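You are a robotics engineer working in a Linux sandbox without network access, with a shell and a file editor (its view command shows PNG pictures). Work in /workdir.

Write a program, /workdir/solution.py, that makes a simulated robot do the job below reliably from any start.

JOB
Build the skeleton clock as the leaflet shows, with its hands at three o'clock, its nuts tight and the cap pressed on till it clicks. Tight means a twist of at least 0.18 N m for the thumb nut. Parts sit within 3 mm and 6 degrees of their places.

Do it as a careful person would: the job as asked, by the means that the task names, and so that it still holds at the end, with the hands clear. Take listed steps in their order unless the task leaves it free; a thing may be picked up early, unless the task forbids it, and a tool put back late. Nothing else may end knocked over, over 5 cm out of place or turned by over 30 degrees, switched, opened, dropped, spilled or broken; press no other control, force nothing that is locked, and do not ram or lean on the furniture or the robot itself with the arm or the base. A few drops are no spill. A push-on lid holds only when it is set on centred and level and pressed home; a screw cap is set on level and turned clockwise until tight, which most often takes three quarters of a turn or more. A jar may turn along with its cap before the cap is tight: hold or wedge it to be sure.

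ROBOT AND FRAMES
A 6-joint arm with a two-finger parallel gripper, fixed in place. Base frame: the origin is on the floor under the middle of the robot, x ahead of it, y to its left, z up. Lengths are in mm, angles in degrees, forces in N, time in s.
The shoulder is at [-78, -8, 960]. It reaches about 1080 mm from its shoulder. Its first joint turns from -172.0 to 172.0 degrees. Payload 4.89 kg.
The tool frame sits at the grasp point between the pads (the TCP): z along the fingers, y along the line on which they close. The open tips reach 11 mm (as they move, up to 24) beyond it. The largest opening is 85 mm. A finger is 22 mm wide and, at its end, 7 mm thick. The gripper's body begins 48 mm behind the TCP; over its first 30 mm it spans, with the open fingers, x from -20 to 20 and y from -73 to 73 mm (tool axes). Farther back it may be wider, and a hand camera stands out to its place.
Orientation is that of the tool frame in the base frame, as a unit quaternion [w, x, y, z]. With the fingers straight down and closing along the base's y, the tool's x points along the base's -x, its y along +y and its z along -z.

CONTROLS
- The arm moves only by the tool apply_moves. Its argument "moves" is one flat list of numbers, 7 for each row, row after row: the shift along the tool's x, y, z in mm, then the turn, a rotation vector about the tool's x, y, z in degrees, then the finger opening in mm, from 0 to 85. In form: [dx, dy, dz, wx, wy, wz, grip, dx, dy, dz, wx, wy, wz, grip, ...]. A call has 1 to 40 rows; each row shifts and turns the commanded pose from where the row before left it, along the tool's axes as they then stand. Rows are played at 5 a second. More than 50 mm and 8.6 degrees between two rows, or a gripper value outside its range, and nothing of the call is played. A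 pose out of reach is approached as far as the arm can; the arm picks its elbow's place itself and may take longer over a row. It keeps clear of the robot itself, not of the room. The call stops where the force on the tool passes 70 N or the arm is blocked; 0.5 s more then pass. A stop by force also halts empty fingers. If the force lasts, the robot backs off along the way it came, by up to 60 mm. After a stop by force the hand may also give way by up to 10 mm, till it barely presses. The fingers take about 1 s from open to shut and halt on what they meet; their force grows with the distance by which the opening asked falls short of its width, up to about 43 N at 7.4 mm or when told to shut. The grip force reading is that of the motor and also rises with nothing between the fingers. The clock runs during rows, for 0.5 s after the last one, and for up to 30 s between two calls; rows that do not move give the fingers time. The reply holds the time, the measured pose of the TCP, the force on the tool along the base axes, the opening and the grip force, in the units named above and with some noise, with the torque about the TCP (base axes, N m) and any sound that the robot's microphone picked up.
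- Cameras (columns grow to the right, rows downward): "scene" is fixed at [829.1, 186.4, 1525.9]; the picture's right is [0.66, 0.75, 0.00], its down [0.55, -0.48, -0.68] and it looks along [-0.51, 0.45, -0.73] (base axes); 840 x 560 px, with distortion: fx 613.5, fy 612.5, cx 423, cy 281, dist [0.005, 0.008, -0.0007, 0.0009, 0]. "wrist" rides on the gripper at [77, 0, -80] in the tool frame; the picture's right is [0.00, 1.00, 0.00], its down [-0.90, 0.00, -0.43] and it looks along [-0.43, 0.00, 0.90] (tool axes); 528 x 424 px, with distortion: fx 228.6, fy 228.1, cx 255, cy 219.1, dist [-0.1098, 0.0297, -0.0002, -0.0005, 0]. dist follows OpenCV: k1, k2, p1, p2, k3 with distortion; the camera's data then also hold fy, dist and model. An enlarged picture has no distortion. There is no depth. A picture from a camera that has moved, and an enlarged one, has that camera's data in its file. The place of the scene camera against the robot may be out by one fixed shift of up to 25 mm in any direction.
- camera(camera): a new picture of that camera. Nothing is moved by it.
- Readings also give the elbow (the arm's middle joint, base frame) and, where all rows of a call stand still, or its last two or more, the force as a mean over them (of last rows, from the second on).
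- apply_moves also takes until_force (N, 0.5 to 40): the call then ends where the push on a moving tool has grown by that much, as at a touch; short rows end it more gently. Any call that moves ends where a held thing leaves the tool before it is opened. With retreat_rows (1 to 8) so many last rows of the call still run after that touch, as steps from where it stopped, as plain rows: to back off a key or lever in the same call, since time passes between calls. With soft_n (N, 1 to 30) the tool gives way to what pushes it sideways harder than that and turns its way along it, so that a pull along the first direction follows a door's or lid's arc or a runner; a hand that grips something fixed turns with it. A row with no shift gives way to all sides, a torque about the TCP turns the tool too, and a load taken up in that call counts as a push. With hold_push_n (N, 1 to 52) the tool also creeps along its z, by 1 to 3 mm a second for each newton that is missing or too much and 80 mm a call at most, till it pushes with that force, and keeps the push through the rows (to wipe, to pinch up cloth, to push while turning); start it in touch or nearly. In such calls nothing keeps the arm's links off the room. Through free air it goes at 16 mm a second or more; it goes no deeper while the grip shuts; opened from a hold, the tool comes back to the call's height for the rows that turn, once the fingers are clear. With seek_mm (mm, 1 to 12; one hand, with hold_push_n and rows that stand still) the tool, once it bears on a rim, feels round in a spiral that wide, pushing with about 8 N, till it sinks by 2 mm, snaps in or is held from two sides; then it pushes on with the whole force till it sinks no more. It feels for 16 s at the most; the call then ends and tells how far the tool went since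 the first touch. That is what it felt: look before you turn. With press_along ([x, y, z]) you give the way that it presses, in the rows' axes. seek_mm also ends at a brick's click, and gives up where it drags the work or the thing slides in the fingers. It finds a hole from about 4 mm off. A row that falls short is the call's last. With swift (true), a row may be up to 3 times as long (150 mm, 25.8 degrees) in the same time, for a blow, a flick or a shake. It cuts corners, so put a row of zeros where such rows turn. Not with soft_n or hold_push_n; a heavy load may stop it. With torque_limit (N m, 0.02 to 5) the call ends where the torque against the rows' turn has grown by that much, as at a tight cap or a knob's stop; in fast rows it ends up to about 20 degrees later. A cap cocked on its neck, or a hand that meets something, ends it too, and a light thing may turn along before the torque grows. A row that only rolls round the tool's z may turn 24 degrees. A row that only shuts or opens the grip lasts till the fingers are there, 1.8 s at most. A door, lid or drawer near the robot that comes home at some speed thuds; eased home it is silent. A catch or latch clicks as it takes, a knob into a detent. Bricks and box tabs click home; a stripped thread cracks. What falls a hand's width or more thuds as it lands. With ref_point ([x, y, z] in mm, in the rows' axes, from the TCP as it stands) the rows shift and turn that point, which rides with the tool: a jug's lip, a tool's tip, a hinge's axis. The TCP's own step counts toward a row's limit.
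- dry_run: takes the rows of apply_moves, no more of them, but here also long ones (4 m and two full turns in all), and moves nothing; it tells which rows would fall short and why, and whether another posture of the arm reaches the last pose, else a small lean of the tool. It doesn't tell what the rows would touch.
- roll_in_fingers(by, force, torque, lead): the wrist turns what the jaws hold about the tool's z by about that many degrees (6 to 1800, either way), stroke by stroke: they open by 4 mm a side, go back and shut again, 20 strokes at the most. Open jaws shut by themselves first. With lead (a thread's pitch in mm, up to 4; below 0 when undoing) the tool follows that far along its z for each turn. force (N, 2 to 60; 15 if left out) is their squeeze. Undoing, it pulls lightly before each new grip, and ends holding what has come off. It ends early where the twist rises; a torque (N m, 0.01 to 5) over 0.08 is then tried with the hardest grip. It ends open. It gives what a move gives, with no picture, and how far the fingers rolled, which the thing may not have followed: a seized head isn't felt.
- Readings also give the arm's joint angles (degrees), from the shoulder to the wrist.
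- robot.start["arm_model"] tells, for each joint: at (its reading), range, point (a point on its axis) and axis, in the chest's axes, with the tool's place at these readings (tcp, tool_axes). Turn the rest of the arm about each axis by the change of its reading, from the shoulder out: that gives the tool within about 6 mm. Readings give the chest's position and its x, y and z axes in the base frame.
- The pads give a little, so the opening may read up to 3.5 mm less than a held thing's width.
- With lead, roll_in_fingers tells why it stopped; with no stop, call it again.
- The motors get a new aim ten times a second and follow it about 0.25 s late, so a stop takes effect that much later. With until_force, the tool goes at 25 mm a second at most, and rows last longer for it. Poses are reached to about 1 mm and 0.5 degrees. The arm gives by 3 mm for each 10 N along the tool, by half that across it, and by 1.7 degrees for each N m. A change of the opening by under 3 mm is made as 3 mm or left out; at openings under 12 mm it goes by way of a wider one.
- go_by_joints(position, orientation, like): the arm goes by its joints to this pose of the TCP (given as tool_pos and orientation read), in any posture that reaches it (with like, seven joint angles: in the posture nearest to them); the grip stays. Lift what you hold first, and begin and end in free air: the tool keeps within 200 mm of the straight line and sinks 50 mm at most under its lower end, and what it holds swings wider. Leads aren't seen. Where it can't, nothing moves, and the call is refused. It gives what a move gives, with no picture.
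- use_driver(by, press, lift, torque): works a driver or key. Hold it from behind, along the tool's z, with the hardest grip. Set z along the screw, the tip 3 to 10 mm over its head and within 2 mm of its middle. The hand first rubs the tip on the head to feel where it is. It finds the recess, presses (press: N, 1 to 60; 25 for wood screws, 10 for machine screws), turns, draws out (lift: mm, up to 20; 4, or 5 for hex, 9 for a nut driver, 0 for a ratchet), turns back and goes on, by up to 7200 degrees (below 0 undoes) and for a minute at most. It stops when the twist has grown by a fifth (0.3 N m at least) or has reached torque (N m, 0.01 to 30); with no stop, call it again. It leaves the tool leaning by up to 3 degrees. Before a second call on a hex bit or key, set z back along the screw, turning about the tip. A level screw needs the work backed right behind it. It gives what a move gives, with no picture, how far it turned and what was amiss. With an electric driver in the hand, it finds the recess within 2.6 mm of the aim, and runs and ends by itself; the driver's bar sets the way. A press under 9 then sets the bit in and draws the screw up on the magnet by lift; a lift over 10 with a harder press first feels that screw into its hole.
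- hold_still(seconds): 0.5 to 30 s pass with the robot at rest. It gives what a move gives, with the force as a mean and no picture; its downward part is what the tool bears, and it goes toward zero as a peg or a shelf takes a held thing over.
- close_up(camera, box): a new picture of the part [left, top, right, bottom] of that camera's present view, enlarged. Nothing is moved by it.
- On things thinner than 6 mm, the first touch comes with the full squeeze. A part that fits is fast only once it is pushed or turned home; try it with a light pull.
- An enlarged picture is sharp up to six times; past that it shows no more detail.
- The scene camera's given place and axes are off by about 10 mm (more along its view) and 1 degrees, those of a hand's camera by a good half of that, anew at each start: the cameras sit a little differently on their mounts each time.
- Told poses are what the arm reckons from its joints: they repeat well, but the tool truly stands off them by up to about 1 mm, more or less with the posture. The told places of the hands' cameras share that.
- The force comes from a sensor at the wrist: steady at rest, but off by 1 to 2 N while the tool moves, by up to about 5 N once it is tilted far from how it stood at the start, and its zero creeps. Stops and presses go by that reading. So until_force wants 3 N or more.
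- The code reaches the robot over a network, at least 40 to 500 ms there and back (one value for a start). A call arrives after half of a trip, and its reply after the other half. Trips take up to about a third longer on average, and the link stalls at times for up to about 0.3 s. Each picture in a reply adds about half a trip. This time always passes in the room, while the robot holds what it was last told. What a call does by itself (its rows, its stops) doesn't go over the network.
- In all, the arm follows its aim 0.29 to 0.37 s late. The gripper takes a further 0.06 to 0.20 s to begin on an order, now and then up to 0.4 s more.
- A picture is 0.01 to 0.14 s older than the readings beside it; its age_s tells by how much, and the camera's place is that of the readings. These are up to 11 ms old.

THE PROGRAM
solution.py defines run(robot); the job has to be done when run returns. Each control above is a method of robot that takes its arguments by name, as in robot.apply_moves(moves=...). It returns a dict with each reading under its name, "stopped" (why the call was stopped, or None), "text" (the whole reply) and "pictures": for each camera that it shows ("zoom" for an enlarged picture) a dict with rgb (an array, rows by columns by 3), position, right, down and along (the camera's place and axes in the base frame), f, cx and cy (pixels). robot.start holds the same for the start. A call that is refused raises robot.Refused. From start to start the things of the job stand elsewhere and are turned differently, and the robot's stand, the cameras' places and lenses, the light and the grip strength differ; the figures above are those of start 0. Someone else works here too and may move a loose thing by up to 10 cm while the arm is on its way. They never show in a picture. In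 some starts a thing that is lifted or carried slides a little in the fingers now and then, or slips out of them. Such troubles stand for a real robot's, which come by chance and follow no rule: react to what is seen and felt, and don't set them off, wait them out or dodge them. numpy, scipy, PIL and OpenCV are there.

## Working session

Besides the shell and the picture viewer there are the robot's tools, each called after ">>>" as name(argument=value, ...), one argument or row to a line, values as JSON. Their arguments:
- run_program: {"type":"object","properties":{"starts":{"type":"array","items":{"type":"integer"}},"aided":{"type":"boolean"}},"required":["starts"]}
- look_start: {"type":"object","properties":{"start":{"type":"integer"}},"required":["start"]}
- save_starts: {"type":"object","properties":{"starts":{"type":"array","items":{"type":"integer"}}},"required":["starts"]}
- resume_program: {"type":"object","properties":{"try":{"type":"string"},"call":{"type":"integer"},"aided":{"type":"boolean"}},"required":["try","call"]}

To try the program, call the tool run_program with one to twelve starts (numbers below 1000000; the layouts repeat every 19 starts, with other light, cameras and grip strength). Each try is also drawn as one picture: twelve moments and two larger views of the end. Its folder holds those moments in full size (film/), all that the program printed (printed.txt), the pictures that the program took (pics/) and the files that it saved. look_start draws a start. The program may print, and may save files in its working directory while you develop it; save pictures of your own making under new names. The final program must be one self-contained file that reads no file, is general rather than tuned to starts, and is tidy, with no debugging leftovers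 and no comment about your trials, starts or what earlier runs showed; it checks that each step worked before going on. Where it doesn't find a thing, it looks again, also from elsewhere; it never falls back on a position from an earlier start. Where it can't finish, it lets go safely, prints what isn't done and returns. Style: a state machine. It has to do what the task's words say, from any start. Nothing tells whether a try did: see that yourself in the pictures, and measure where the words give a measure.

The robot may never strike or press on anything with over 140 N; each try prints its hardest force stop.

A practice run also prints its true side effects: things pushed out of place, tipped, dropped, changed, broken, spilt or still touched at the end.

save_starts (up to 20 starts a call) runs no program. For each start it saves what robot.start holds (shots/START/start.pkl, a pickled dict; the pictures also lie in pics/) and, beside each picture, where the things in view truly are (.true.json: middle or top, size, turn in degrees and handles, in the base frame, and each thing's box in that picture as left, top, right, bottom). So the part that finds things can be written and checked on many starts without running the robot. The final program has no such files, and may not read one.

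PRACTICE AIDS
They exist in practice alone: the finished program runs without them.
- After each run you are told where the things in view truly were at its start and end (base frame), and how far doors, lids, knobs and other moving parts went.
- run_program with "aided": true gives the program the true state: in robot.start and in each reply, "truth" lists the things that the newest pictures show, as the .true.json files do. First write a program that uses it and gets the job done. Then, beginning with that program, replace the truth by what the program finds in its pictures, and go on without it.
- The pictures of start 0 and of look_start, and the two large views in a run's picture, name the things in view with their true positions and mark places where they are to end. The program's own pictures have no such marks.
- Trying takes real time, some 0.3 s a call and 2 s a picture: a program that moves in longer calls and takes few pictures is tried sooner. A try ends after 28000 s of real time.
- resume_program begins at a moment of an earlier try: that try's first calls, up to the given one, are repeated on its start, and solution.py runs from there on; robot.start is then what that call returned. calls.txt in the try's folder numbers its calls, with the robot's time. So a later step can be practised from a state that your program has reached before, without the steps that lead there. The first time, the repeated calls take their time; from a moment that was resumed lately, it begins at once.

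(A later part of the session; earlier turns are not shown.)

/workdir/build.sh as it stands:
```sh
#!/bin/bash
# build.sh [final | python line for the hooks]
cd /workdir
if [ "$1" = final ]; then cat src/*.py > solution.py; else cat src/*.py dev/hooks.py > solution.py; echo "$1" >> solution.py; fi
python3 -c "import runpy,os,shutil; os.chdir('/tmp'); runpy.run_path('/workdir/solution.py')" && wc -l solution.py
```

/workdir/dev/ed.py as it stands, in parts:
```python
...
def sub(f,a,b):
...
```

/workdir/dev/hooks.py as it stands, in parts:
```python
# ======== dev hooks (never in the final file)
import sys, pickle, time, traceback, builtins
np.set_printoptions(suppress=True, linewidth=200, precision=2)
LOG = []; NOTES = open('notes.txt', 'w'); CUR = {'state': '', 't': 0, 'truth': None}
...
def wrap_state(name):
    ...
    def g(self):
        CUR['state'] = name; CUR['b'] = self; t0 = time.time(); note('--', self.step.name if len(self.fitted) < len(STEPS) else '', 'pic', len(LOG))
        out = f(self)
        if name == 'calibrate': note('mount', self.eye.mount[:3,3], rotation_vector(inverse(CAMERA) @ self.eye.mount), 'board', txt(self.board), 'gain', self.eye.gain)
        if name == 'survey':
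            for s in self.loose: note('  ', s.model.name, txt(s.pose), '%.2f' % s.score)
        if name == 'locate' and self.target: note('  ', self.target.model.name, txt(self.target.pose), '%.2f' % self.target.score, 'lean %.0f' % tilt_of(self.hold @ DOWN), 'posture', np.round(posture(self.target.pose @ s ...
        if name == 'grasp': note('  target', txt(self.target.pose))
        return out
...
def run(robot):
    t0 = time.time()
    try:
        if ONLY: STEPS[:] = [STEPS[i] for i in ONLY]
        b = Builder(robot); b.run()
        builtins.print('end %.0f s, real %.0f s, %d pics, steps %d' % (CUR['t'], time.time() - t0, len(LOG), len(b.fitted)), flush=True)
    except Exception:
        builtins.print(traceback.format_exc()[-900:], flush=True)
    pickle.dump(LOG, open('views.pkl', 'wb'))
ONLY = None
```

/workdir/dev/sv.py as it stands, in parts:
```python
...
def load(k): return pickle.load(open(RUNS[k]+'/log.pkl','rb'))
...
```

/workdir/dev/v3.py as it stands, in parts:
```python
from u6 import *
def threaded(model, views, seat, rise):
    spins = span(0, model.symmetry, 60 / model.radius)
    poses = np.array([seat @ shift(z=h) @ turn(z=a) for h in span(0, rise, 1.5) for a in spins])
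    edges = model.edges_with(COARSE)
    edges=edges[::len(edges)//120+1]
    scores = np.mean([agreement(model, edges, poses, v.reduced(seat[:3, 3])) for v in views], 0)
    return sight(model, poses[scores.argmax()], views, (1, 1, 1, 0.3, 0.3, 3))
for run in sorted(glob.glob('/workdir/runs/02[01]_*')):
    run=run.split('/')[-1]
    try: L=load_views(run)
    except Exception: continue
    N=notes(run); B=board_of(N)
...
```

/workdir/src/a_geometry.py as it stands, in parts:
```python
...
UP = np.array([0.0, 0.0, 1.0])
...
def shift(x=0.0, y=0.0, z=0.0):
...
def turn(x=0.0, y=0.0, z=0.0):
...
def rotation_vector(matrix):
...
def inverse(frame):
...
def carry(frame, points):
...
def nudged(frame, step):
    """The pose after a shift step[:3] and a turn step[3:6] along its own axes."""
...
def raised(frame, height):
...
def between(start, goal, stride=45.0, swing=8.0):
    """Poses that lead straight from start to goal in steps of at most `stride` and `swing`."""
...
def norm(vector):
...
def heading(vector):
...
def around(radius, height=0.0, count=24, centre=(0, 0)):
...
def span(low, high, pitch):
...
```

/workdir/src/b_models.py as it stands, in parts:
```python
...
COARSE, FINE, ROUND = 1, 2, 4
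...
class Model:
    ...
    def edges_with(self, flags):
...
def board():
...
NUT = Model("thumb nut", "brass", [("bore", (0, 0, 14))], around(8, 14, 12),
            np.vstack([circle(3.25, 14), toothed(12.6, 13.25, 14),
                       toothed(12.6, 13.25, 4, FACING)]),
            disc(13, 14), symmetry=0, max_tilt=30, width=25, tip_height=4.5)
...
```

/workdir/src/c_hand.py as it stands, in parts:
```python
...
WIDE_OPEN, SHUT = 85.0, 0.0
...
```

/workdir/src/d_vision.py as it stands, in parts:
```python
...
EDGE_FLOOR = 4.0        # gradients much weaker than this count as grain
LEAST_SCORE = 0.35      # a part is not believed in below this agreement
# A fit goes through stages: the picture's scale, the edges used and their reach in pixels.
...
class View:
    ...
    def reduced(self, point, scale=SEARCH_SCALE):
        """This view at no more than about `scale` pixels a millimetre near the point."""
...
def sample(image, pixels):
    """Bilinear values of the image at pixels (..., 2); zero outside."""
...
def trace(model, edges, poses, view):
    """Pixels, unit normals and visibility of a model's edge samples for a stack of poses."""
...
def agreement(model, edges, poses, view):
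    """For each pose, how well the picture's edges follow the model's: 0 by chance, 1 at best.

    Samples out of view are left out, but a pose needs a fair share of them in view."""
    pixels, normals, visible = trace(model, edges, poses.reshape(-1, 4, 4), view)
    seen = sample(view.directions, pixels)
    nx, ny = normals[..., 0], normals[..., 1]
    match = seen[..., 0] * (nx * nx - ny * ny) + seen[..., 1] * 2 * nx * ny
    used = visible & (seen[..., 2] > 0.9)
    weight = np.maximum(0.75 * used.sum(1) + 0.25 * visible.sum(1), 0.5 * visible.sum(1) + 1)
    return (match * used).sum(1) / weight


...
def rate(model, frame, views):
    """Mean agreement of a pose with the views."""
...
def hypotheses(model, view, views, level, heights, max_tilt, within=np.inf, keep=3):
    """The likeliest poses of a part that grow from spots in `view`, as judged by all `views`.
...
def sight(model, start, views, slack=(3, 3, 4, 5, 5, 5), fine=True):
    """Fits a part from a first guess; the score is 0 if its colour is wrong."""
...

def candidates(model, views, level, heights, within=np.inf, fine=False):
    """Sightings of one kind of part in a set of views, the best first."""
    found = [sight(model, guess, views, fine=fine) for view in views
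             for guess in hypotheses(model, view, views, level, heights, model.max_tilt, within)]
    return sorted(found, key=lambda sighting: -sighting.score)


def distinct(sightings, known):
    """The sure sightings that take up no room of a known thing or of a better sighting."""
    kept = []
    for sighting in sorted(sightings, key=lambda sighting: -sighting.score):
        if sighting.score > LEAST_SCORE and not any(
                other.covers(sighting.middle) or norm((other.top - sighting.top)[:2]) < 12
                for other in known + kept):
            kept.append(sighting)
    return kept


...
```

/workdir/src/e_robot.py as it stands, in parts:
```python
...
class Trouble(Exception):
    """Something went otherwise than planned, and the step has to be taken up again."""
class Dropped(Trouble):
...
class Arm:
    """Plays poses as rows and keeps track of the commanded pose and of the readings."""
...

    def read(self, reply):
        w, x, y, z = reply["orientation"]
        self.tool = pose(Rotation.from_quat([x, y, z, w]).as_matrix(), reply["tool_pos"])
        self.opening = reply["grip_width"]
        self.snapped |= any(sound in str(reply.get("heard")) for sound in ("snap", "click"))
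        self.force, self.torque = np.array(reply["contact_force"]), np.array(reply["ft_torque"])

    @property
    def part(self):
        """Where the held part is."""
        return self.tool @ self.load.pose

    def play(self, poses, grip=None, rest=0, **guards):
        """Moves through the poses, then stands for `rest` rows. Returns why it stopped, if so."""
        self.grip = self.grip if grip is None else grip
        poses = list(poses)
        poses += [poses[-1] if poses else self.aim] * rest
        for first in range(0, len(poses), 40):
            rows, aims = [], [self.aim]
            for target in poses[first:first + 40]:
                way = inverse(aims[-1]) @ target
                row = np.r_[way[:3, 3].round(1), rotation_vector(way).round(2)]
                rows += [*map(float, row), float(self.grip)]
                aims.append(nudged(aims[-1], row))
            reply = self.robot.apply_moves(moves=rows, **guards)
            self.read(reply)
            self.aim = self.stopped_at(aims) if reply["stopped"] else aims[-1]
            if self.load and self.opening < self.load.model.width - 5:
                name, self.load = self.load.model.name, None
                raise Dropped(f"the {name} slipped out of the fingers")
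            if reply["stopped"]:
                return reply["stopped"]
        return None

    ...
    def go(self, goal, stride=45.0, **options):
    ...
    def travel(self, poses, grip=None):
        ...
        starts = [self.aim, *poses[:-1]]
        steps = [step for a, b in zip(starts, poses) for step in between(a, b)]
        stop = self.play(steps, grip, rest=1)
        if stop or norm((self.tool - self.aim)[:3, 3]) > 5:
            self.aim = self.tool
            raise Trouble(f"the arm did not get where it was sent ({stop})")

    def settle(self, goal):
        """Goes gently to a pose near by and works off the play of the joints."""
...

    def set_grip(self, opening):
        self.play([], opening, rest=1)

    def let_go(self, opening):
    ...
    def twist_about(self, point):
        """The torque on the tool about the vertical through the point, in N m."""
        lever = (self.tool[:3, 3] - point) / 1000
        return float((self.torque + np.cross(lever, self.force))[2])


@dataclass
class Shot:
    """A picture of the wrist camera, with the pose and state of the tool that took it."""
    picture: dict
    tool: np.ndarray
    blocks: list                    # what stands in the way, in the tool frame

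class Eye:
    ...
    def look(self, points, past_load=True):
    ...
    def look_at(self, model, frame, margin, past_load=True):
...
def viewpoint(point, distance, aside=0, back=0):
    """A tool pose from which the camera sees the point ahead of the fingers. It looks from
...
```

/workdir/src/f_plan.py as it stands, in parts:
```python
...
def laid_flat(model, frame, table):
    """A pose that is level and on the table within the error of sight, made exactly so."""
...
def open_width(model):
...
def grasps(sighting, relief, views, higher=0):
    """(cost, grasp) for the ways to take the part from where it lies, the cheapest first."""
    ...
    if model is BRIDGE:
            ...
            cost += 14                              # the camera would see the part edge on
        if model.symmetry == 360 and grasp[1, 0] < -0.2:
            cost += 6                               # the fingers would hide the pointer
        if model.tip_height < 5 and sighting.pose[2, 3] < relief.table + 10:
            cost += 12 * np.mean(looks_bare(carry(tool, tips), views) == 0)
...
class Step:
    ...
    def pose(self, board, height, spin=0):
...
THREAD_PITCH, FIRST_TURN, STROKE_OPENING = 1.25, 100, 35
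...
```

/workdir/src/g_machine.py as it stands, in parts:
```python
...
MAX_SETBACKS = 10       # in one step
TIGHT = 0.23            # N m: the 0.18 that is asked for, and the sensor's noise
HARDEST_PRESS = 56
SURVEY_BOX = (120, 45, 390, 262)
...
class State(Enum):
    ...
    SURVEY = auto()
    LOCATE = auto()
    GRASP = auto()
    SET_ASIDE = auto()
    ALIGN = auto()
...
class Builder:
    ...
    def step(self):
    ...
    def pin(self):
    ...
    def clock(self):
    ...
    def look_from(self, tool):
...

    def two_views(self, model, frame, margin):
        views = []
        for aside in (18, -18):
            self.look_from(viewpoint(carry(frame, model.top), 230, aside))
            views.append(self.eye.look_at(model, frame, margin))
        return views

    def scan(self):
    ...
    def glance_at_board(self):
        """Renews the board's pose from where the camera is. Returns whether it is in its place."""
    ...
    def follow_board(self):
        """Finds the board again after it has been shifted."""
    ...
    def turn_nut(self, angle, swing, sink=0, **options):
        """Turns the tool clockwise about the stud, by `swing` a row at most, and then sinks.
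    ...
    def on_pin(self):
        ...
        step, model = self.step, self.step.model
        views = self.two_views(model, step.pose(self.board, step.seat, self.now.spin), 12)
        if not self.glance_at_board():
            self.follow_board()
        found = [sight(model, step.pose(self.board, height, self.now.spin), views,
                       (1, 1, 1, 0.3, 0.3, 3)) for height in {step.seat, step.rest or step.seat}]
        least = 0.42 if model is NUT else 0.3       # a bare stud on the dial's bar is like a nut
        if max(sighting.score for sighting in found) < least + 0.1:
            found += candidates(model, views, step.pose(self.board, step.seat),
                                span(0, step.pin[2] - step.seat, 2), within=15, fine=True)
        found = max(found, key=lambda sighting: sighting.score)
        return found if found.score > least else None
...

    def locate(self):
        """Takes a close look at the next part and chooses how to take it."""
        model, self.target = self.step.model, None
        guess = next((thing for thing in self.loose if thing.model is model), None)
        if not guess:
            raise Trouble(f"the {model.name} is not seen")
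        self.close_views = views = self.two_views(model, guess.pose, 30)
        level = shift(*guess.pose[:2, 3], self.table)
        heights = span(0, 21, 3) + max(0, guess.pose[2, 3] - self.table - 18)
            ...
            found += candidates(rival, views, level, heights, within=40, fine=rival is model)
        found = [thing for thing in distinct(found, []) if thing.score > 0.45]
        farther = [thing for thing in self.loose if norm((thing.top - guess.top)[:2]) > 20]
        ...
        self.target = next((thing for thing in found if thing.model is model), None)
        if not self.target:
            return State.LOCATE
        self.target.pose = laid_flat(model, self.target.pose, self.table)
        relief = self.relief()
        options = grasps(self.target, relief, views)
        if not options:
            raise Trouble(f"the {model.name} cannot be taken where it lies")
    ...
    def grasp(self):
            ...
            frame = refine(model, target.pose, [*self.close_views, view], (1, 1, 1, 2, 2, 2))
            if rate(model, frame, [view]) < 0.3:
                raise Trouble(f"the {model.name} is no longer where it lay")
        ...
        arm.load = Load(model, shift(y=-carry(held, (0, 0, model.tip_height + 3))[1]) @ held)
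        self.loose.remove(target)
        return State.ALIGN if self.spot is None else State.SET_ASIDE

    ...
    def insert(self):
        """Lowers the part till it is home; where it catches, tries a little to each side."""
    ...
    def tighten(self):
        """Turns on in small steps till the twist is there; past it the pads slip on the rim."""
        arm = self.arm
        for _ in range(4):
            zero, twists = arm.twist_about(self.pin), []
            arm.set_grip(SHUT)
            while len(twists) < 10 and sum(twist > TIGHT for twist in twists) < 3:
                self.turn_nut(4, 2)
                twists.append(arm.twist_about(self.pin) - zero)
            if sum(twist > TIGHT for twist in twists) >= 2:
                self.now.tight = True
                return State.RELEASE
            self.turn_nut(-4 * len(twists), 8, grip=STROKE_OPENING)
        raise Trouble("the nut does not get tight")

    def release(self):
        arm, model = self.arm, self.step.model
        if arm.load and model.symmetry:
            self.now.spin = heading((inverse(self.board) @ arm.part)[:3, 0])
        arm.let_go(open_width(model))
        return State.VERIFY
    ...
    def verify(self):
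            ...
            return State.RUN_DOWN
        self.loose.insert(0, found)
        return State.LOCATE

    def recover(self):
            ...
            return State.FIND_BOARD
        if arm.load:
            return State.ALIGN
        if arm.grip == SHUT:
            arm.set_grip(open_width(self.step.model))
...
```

```bash
cd /workdir/dev && cat ed.py && cat > p1.py <<'E'
from ed import *
# memory
sub('d','''    pixels, normals, visible = trace(model, edges, poses.reshape(-1, 4, 4), view)
    seen = sample(view.directions, pixels)
''','''    poses = poses.reshape(-1, 4, 4)
    if len(poses) > BATCH:
        return np.concatenate([agreement(model, edges, poses[first:first + BATCH], view)
                               for first in range(0, len(poses), BATCH)])
    pixels, normals, visible = trace(model, edges, poses, view)
    seen = sample(view.directions, pixels)
''')
sub('d','''LEAST_SCORE = 0.35 ''','''BATCH = 400             # poses that are rated at a time
LEAST_SCORE = 0.35 ''')
sub('d','''def distinct(sightings, known):''','''def threaded(model, views, seat, rise):
    """The best sighting of a part on a pin, at any turn and up to `rise` above its seat."""
    poses = np.array([seat @ shift(z=height) @ turn(z=spin) for height in span(0, rise, 1.5)
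                      for spin in span(0, model.symmetry, 60 / model.radius)])
    edges = model.edges_with(COARSE)
    scores = sum(agreement(model, edges[::len(edges) // 120 + 1], poses, view.reduced(seat[:3, 3]))
                 for view in views)
    return sight(model, poses[scores.argmax()], views, (1, 1, 1, 0.3, 0.3, 3))


def distinct(sightings, known):''')
# travel
sub('e','''        stop = self.play(steps, grip, rest=1)
        if stop or norm((self.tool - self.aim)[:3, 3]) > 5:
''','''        stop = self.play(steps, grip, rest=1)
        for _ in range(3):
            if not stop and self.lag > 2:
                stop = self.play([], rest=1)
        if stop or self.lag > 5:
''')
sub('e','''    def play(self, poses,''','''    @property
    def lag(self):
        return norm((self.aim - self.tool)[:3, 3])

    def play(self, poses,''')
sub('e','''    def set_grip(self, opening):''','''    def ease(self):
        """Takes back the push, so that the tool does not spring down when the fingers open."""
        self.go(raised(self.aim, max(0, self.tool[2, 3] + self.slack[2] - self.aim[2, 3])))

    def set_grip(self, opening):''')
sub('e','''        return float((self.torque + np.cross(lever, self.force))[2])
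''','''        return float((self.torque + np.cross(lever, self.force))[2])

    def steady_twist_about(self, point, readings=4):
        twists = []
        for _ in range(readings):
            self.play([], rest=1)
            twists.append(self.twist_about(point))
        return np.mean(twists)
''')
sub('f','''        if model.symmetry == 360 and grasp[1, 0] < -0.2:
            cost += 6                               # the fingers would hide the pointer
''','''        if model.symmetry == 360:                   # a pointer is best seen between the fingers
            cost += 6 * (grasp[1, 0] < -0.2) + 3 * (abs(grasp[1, 1]) > 0.3)
''')
sub('g','''TIGHT = 0.23            # N m: the 0.18 that is asked for, and the sensor's noise
''','''TIGHT = 0.18            # N m
TWIST_MARGINS = (0.05, 0.03, 0.02, 0.01, 0)                 # for the sensor's noise, try by try
''')
sub('g','''        """Turns on in small steps till the twist is there; past it the pads slip on the rim."""
        arm = self.arm
        for _ in range(4):
            zero, twists = arm.twist_about(self.pin), []
            arm.set_grip(SHUT)
            while len(twists) < 10 and sum(twist > TIGHT for twist in twists) < 3:
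                self.turn_nut(4, 2)
                twists.append(arm.twist_about(self.pin) - zero)
            if sum(twist > TIGHT for twist in twists) >= 2:
                self.now.tight = True
                return State.RELEASE
            self.turn_nut(-4 * len(twists), 8, grip=STROKE_OPENING)
''','''        """Turns on in small steps till three readings show the twist. The pads cannot give
        much more than is asked for; past that they slip on the rim."""
        arm, twists = self.arm, []
        for margin in TWIST_MARGINS:
            zero = arm.steady_twist_about(self.pin)
            arm.set_grip(SHUT)
            for _ in range(14):
                self.turn_nut(3, 1.5)
                twists.append(arm.twist_about(self.pin) - zero)
                if sum(twist > TIGHT + margin for twist in twists) >= 3:
                    self.now.tight = True
                    return State.RELEASE
            self.turn_nut(-42, 8, grip=STROKE_OPENING)
''')
sub('g','''        if arm.load and model.symmetry:
            self.now.spin = heading((inverse(self.board) @ arm.part)[:3, 0])
        arm.let_go(open_width(model))''','''        if arm.load:
            arm.ease()
        arm.let_go(open_width(model))''')
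sub('g','''        arm, model = self.arm, self.step.model
        if arm.load:
            arm.ease()
        arm.let_go(open_width(model))''','''        if self.arm.load:
            self.arm.ease()
        self.arm.let_go(open_width(self.step.model))''')
sub('g','''    def two_views(self, model, frame, margin):
        views = []
        for aside in (18, -18):
            self.look_from(viewpoint(carry(frame, model.top), 230, aside))
            views.append(self.eye.look_at(model, frame, margin))
        return views
''','''    def look_closely(self, model, frame, margin):
        """Takes two views of a part, or of where it should be."""
        self.close_views = []
        for aside in (18, -18):
            self.look_from(viewpoint(carry(frame, model.top), 230, aside))
            self.close_views.append(self.eye.look_at(model, frame, margin))
        return self.close_views
''')
sub('g','''        views = self.two_views(model, step.pose(self.board, step.seat, self.now.spin), 12)
        if not self.glance_at_board():
            self.follow_board()
        found = [sight(model, step.pose(self.board, height, self.now.spin), views,
                       (1, 1, 1, 0.3, 0.3, 3)) for height in {step.seat, step.rest or step.seat}]
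        least = 0.42 if model is NUT else 0.3       # a bare stud on the dial's bar is like a nut
        if max(sighting.score for sighting in found) < least + 0.1:
            found += candidates(model, views, step.pose(self.board, step.seat),
                                span(0, step.pin[2] - step.seat, 2), within=15, fine=True)
''','''        views = self.look_closely(model, step.pose(self.board, step.seat, self.now.spin), 12)
        if not self.glance_at_board():
            self.follow_board()
            views = self.look_closely(model, step.pose(self.board, step.seat, self.now.spin), 12)
        seat, rise = step.pose(self.board, step.seat), step.pin[2] - step.seat
        found = [threaded(model, views, seat, rise)]
        least = 0.42 if model is NUT else 0.3       # a bare stud on the dial's bar is like a nut
        if found[0].score < least + 0.1:
            found += candidates(model, views, seat, span(0, rise, 2), within=15, fine=True)
''')
sub('g','''        self.close_views = views = self.two_views(model, guess.pose, 30)
''','''        views = self.look_closely(model, guess.pose, 30)
''')
sub('g','''        """Takes a close look at the next part and chooses how to take it."""''','''        """Takes a close look at the next part."""''')
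sub('g','''        if not self.target:
            return State.LOCATE
        self.target.pose = laid_flat(model, self.target.pose, self.table)
        relief = self.relief()
        options = grasps(self.target, relief, views)
''','''        return State.CHOOSE_GRASP if self.target else State.LOCATE

    def choose_grasp(self):
        """Chooses a grasp that serves at the pin too, or else one to put the part down with."""
        model, relief = self.target.model, self.relief()
        self.target.pose = laid_flat(model, self.target.pose, self.table)
        options = grasps(self.target, relief, self.close_views)
''')
sub('g','''    GRASP = auto()
''','''    CHOOSE_GRASP = auto()
    GRASP = auto()
''')
sub('g','''            if rate(model, frame, [view]) < 0.3:''','''            if rate(model, frame, [view]) < 0.42 * target.score:''')
sub('g','''        self.loose.remove(target)
''','''        self.loose = [thing for thing in self.loose if thing is not target]
''')
sub('g','''        self.loose.insert(0, found)
        return State.LOCATE
''','''        self.target = found
        return State.CHOOSE_GRASP
''')
sub('h',"if name == 'locate' and self.target:","if name == 'choose_grasp' and self.target:")
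sub('h',"""'end %.0f s, real %.0f s, %d pics, steps %d' % (CUR['t'], time.time() - t0, len(LOG), len(b.fitted))""","""'end %.0f s, real %.0f s, cpu %.0f, %d MB, steps %d' % (CUR['t'], time.time() - t0, time.process_time(), resource.getrusage(0).ru_maxrss / 1024, len(b.fitted))""")
sub('h',"import sys, pickle,","import resource, sys, pickle,")
E
python3 p1.py && cd .. && ./build.sh && cd dev && time python3 u7.py 021_start46 | tail -20
```

```text
import os; os.chdir('/workdir')
F={k[0]:'src/'+k for k in os.listdir('src')}; F['h']='dev/hooks.py'
def sub(f,a,b):
    f=F.get(f,f); s=open(f).read(); assert s.count(a)==1,(f,a[:60],s.count(a)); open(f,'w').write(s.replace(a,b))
1920 solution.py
t46 28 coppe [-0.6   0.1  -0.47] [-0.4 -2.   0.4] 0.36 | old [-0.6   0.1  -0.47] 0.36 0.2s
t46 36 steel [ 0.11 -0.19 -0.02] [ 0.2 -0.1 -0.2] 0.37 | old [ 0.11 -0.19 -0.02] 0.37 0.2s
t46 44 brass [ 0.19 -0.01 -0.  ] [-0.2 -0.1  0.1] 0.44 | old [ 0.19 -0.01 -0.  ] 0.44 0.2s
t46 52 bridg [ 0.38 -0.15 -0.05] [ 0.  -0.1  0. ] 0.78 | old [ 0.38 -0.15 -0.05] 0.78 0.2s
t46 62 dial [-0.2  -0.23 -0.16] [-6.7 -0.9  8.5] 0.63 | old [-0.2  -0.23 -0.16] 0.63 0.2s
t46 63 dial [0.02 0.1  0.01] [-0.1 -0.3 -0.1] 0.64 | old [0.02 0.1  0.01] 0.64 0.2s
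t46 68 dial [-0.14 -0.18  0.  ] [ 0.1  0.1 -0.1] 0.68 | old [-0.14 -0.18  0.  ] 0.68 0.2s
t46 76 thumb [ 0.03 -0.05 -0.  ] [-0.1 -0.4  0. ] 0.36 | old [ 0.03 -0.05 -0.  ] 0.36 0.1s
t46 84 thumb [ 0.06 -0.08 -0.  ] [-0.  -0.3  0. ] 0.35 | old [ 0.06 -0.08 -0.  ] 0.35 0.1s
t46 92 bell [-0.45 -0.09  0.06] [ 0.2 -1.7  0. ] 0.53 | old [-0.45 -0.09  0.06] 0.53 0.1s
t46 94 bell [ 0.09 -0.01  0.  ] [ 0.1 -0.4 -0. ] 0.51 | old [-0.39 -0.06  0.06] 0.52 0.1s
t46 102 thumb [ 0.37 -0.07 -0.05] [-0.2 -0.3  0. ] 0.45 | old [ 0.37 -0.07 -0.05] 0.45 0.1s
t46 110 hour  [-0.27 -0.08  0.  ] [-0.   0.   1.3] 0.55 | old [-0.27 -0.08  0.  ] 0.55 0.1s
t46 118 minut [ 0.08 -0.06  0.  ] [ 0.  -0.1  0.1] 0.74 | old [ 0.08 -0.06  0.  ] 0.74 0.2s
t46 126 cap [ 0.15 -0.04  0.  ] [-0.  0. -0.] 0.57 | old [ 0.15 -0.04  0.  ] 0.57 0.1s
real	0m2.793s
user	0m2.903s
sys	0m0.100s
```

```bash
cd /workdir/dev && cat > p2.py <<'E'
from ed import *
sub('g','''        if not guess:
            raise Trouble(f"the {model.name} is not seen")
''','''        if not guess:
            return State.SEARCH_CLOCK
''')
sub('g','''distinct(found, []) if thing.score > 0.45]''','''distinct(found, self.clock()[1:]) if thing.score > 0.45]''')
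sub('g','''    def locate(self):''','''    def search_clock(self):
        """Looks for a part that is not on the table: it may have fallen onto the clock."""
        model, views = self.step.model, []
        middle = carry(self.board, (0, 20, 35))
        for lean in ((20, 0), (0, 0), (0, 25), (-20, 0)):
            self.look_from(viewpoint(middle, 300, *lean))
            views.append(self.eye.look(middle + around(150)))
        found = candidates(model, views, shift(*middle), span(-35, 40, 3), within=170, tilt=56)
        found = distinct(found, self.clock()[1:])
        if not found:
            raise Trouble(f"the {model.name} is not seen")
        self.loose = found + self.loose
        return State.LOCATE

    def locate(self):''')
sub('g','''    LOCATE = auto()
''','''    SEARCH_CLOCK = auto()
    LOCATE = auto()
''')
sub('d','''def candidates(model, views, level, heights, within=np.inf, fine=False):''','''def candidates(model, views, level, heights, within=np.inf, fine=False, tilt=0):''')
sub('d','''    found = [sight(model, guess, views, fine=fine) for view in views
             for guess in hypotheses(model, view, views, level, heights, model.max_tilt, within)]''','''    tilt = max(tilt, model.max_tilt)
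    found = [sight(model, guess, views, fine=fine) for view in views
             for guess in hypotheses(model, view, views, level, heights, tilt, within)]''')
sub('g','''        return State.CHOOSE_GRASP if self.target else State.LOCATE
''','''        if self.target:
            return State.CHOOSE_GRASP
        self.now.setbacks += 0.5
        return State.LOCATE
''')
sub('h',"if name == 'survey':","if name in ('survey', 'search_clock'):")
sub('h','''ONLY = None''','''ONLY = None; DROP = None; DROPPED = set()
_tr2 = Arm.travel
def travel(self, poses, grip=None):
    b = CUR.get('b')
    if DROP and CUR['state'] == 'align' and self.load and len(b.fitted) not in DROPPED:
        DROPPED.add(len(b.fitted)); rng = np.random.default_rng(int(abs(b.board[0, 3]) * 100) + len(b.fitted))
        if rng.random() < DROP:
            starts = [self.aim, *poses[:-1]]
            steps = [step for a, c in zip(starts, poses) for step in between(a, c)]
            k = int(rng.integers(max(1, len(steps) // 3), len(steps) + 1)); m = self.load.model
            rows, aim = [], self.aim; steps = (steps + [steps[-1]] * 4)[:k + 4]
            if len(steps) > 40: self.play(steps[:-40]); k -= len(steps) - 40; steps = steps[-40:]; aim = self.aim
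            for i, t in enumerate(steps):
                way = inverse(aim) @ t; row = np.r_[way[:3, 3].round(1), rotation_vector(way).round(2)]
                rows += [*map(float, row), float(SHUT if i < k - 1 else m.width + 8)]; aim = nudged(aim, row)
            at = inverse(b.board) @ steps[k] @ self.load.pose; self.load = None
            self.read(self.robot.apply_moves(moves=rows)); self.aim = self.tool; self.grip = m.width + 8
            where = carry(b.board, at[:3, 3] * [1, 1, 0]) + 30 * UP; CUR['state'] = 'dropped'
            b.look_from(viewpoint(where, 260, 0)); b.eye.look(where + around(110)); LOG[-1]['drop'] = (m.name, at[:3, 3])
            CUR['state'] = 'align'
            raise Dropped(f'test drop of the {m.name} at {at[:3, 3].round()}')
    _tr2(self, poses, grip)
Arm.travel = travel''')
E
python3 p2.py && cd .. && ./build.sh
```

```text
1961 solution.py
```

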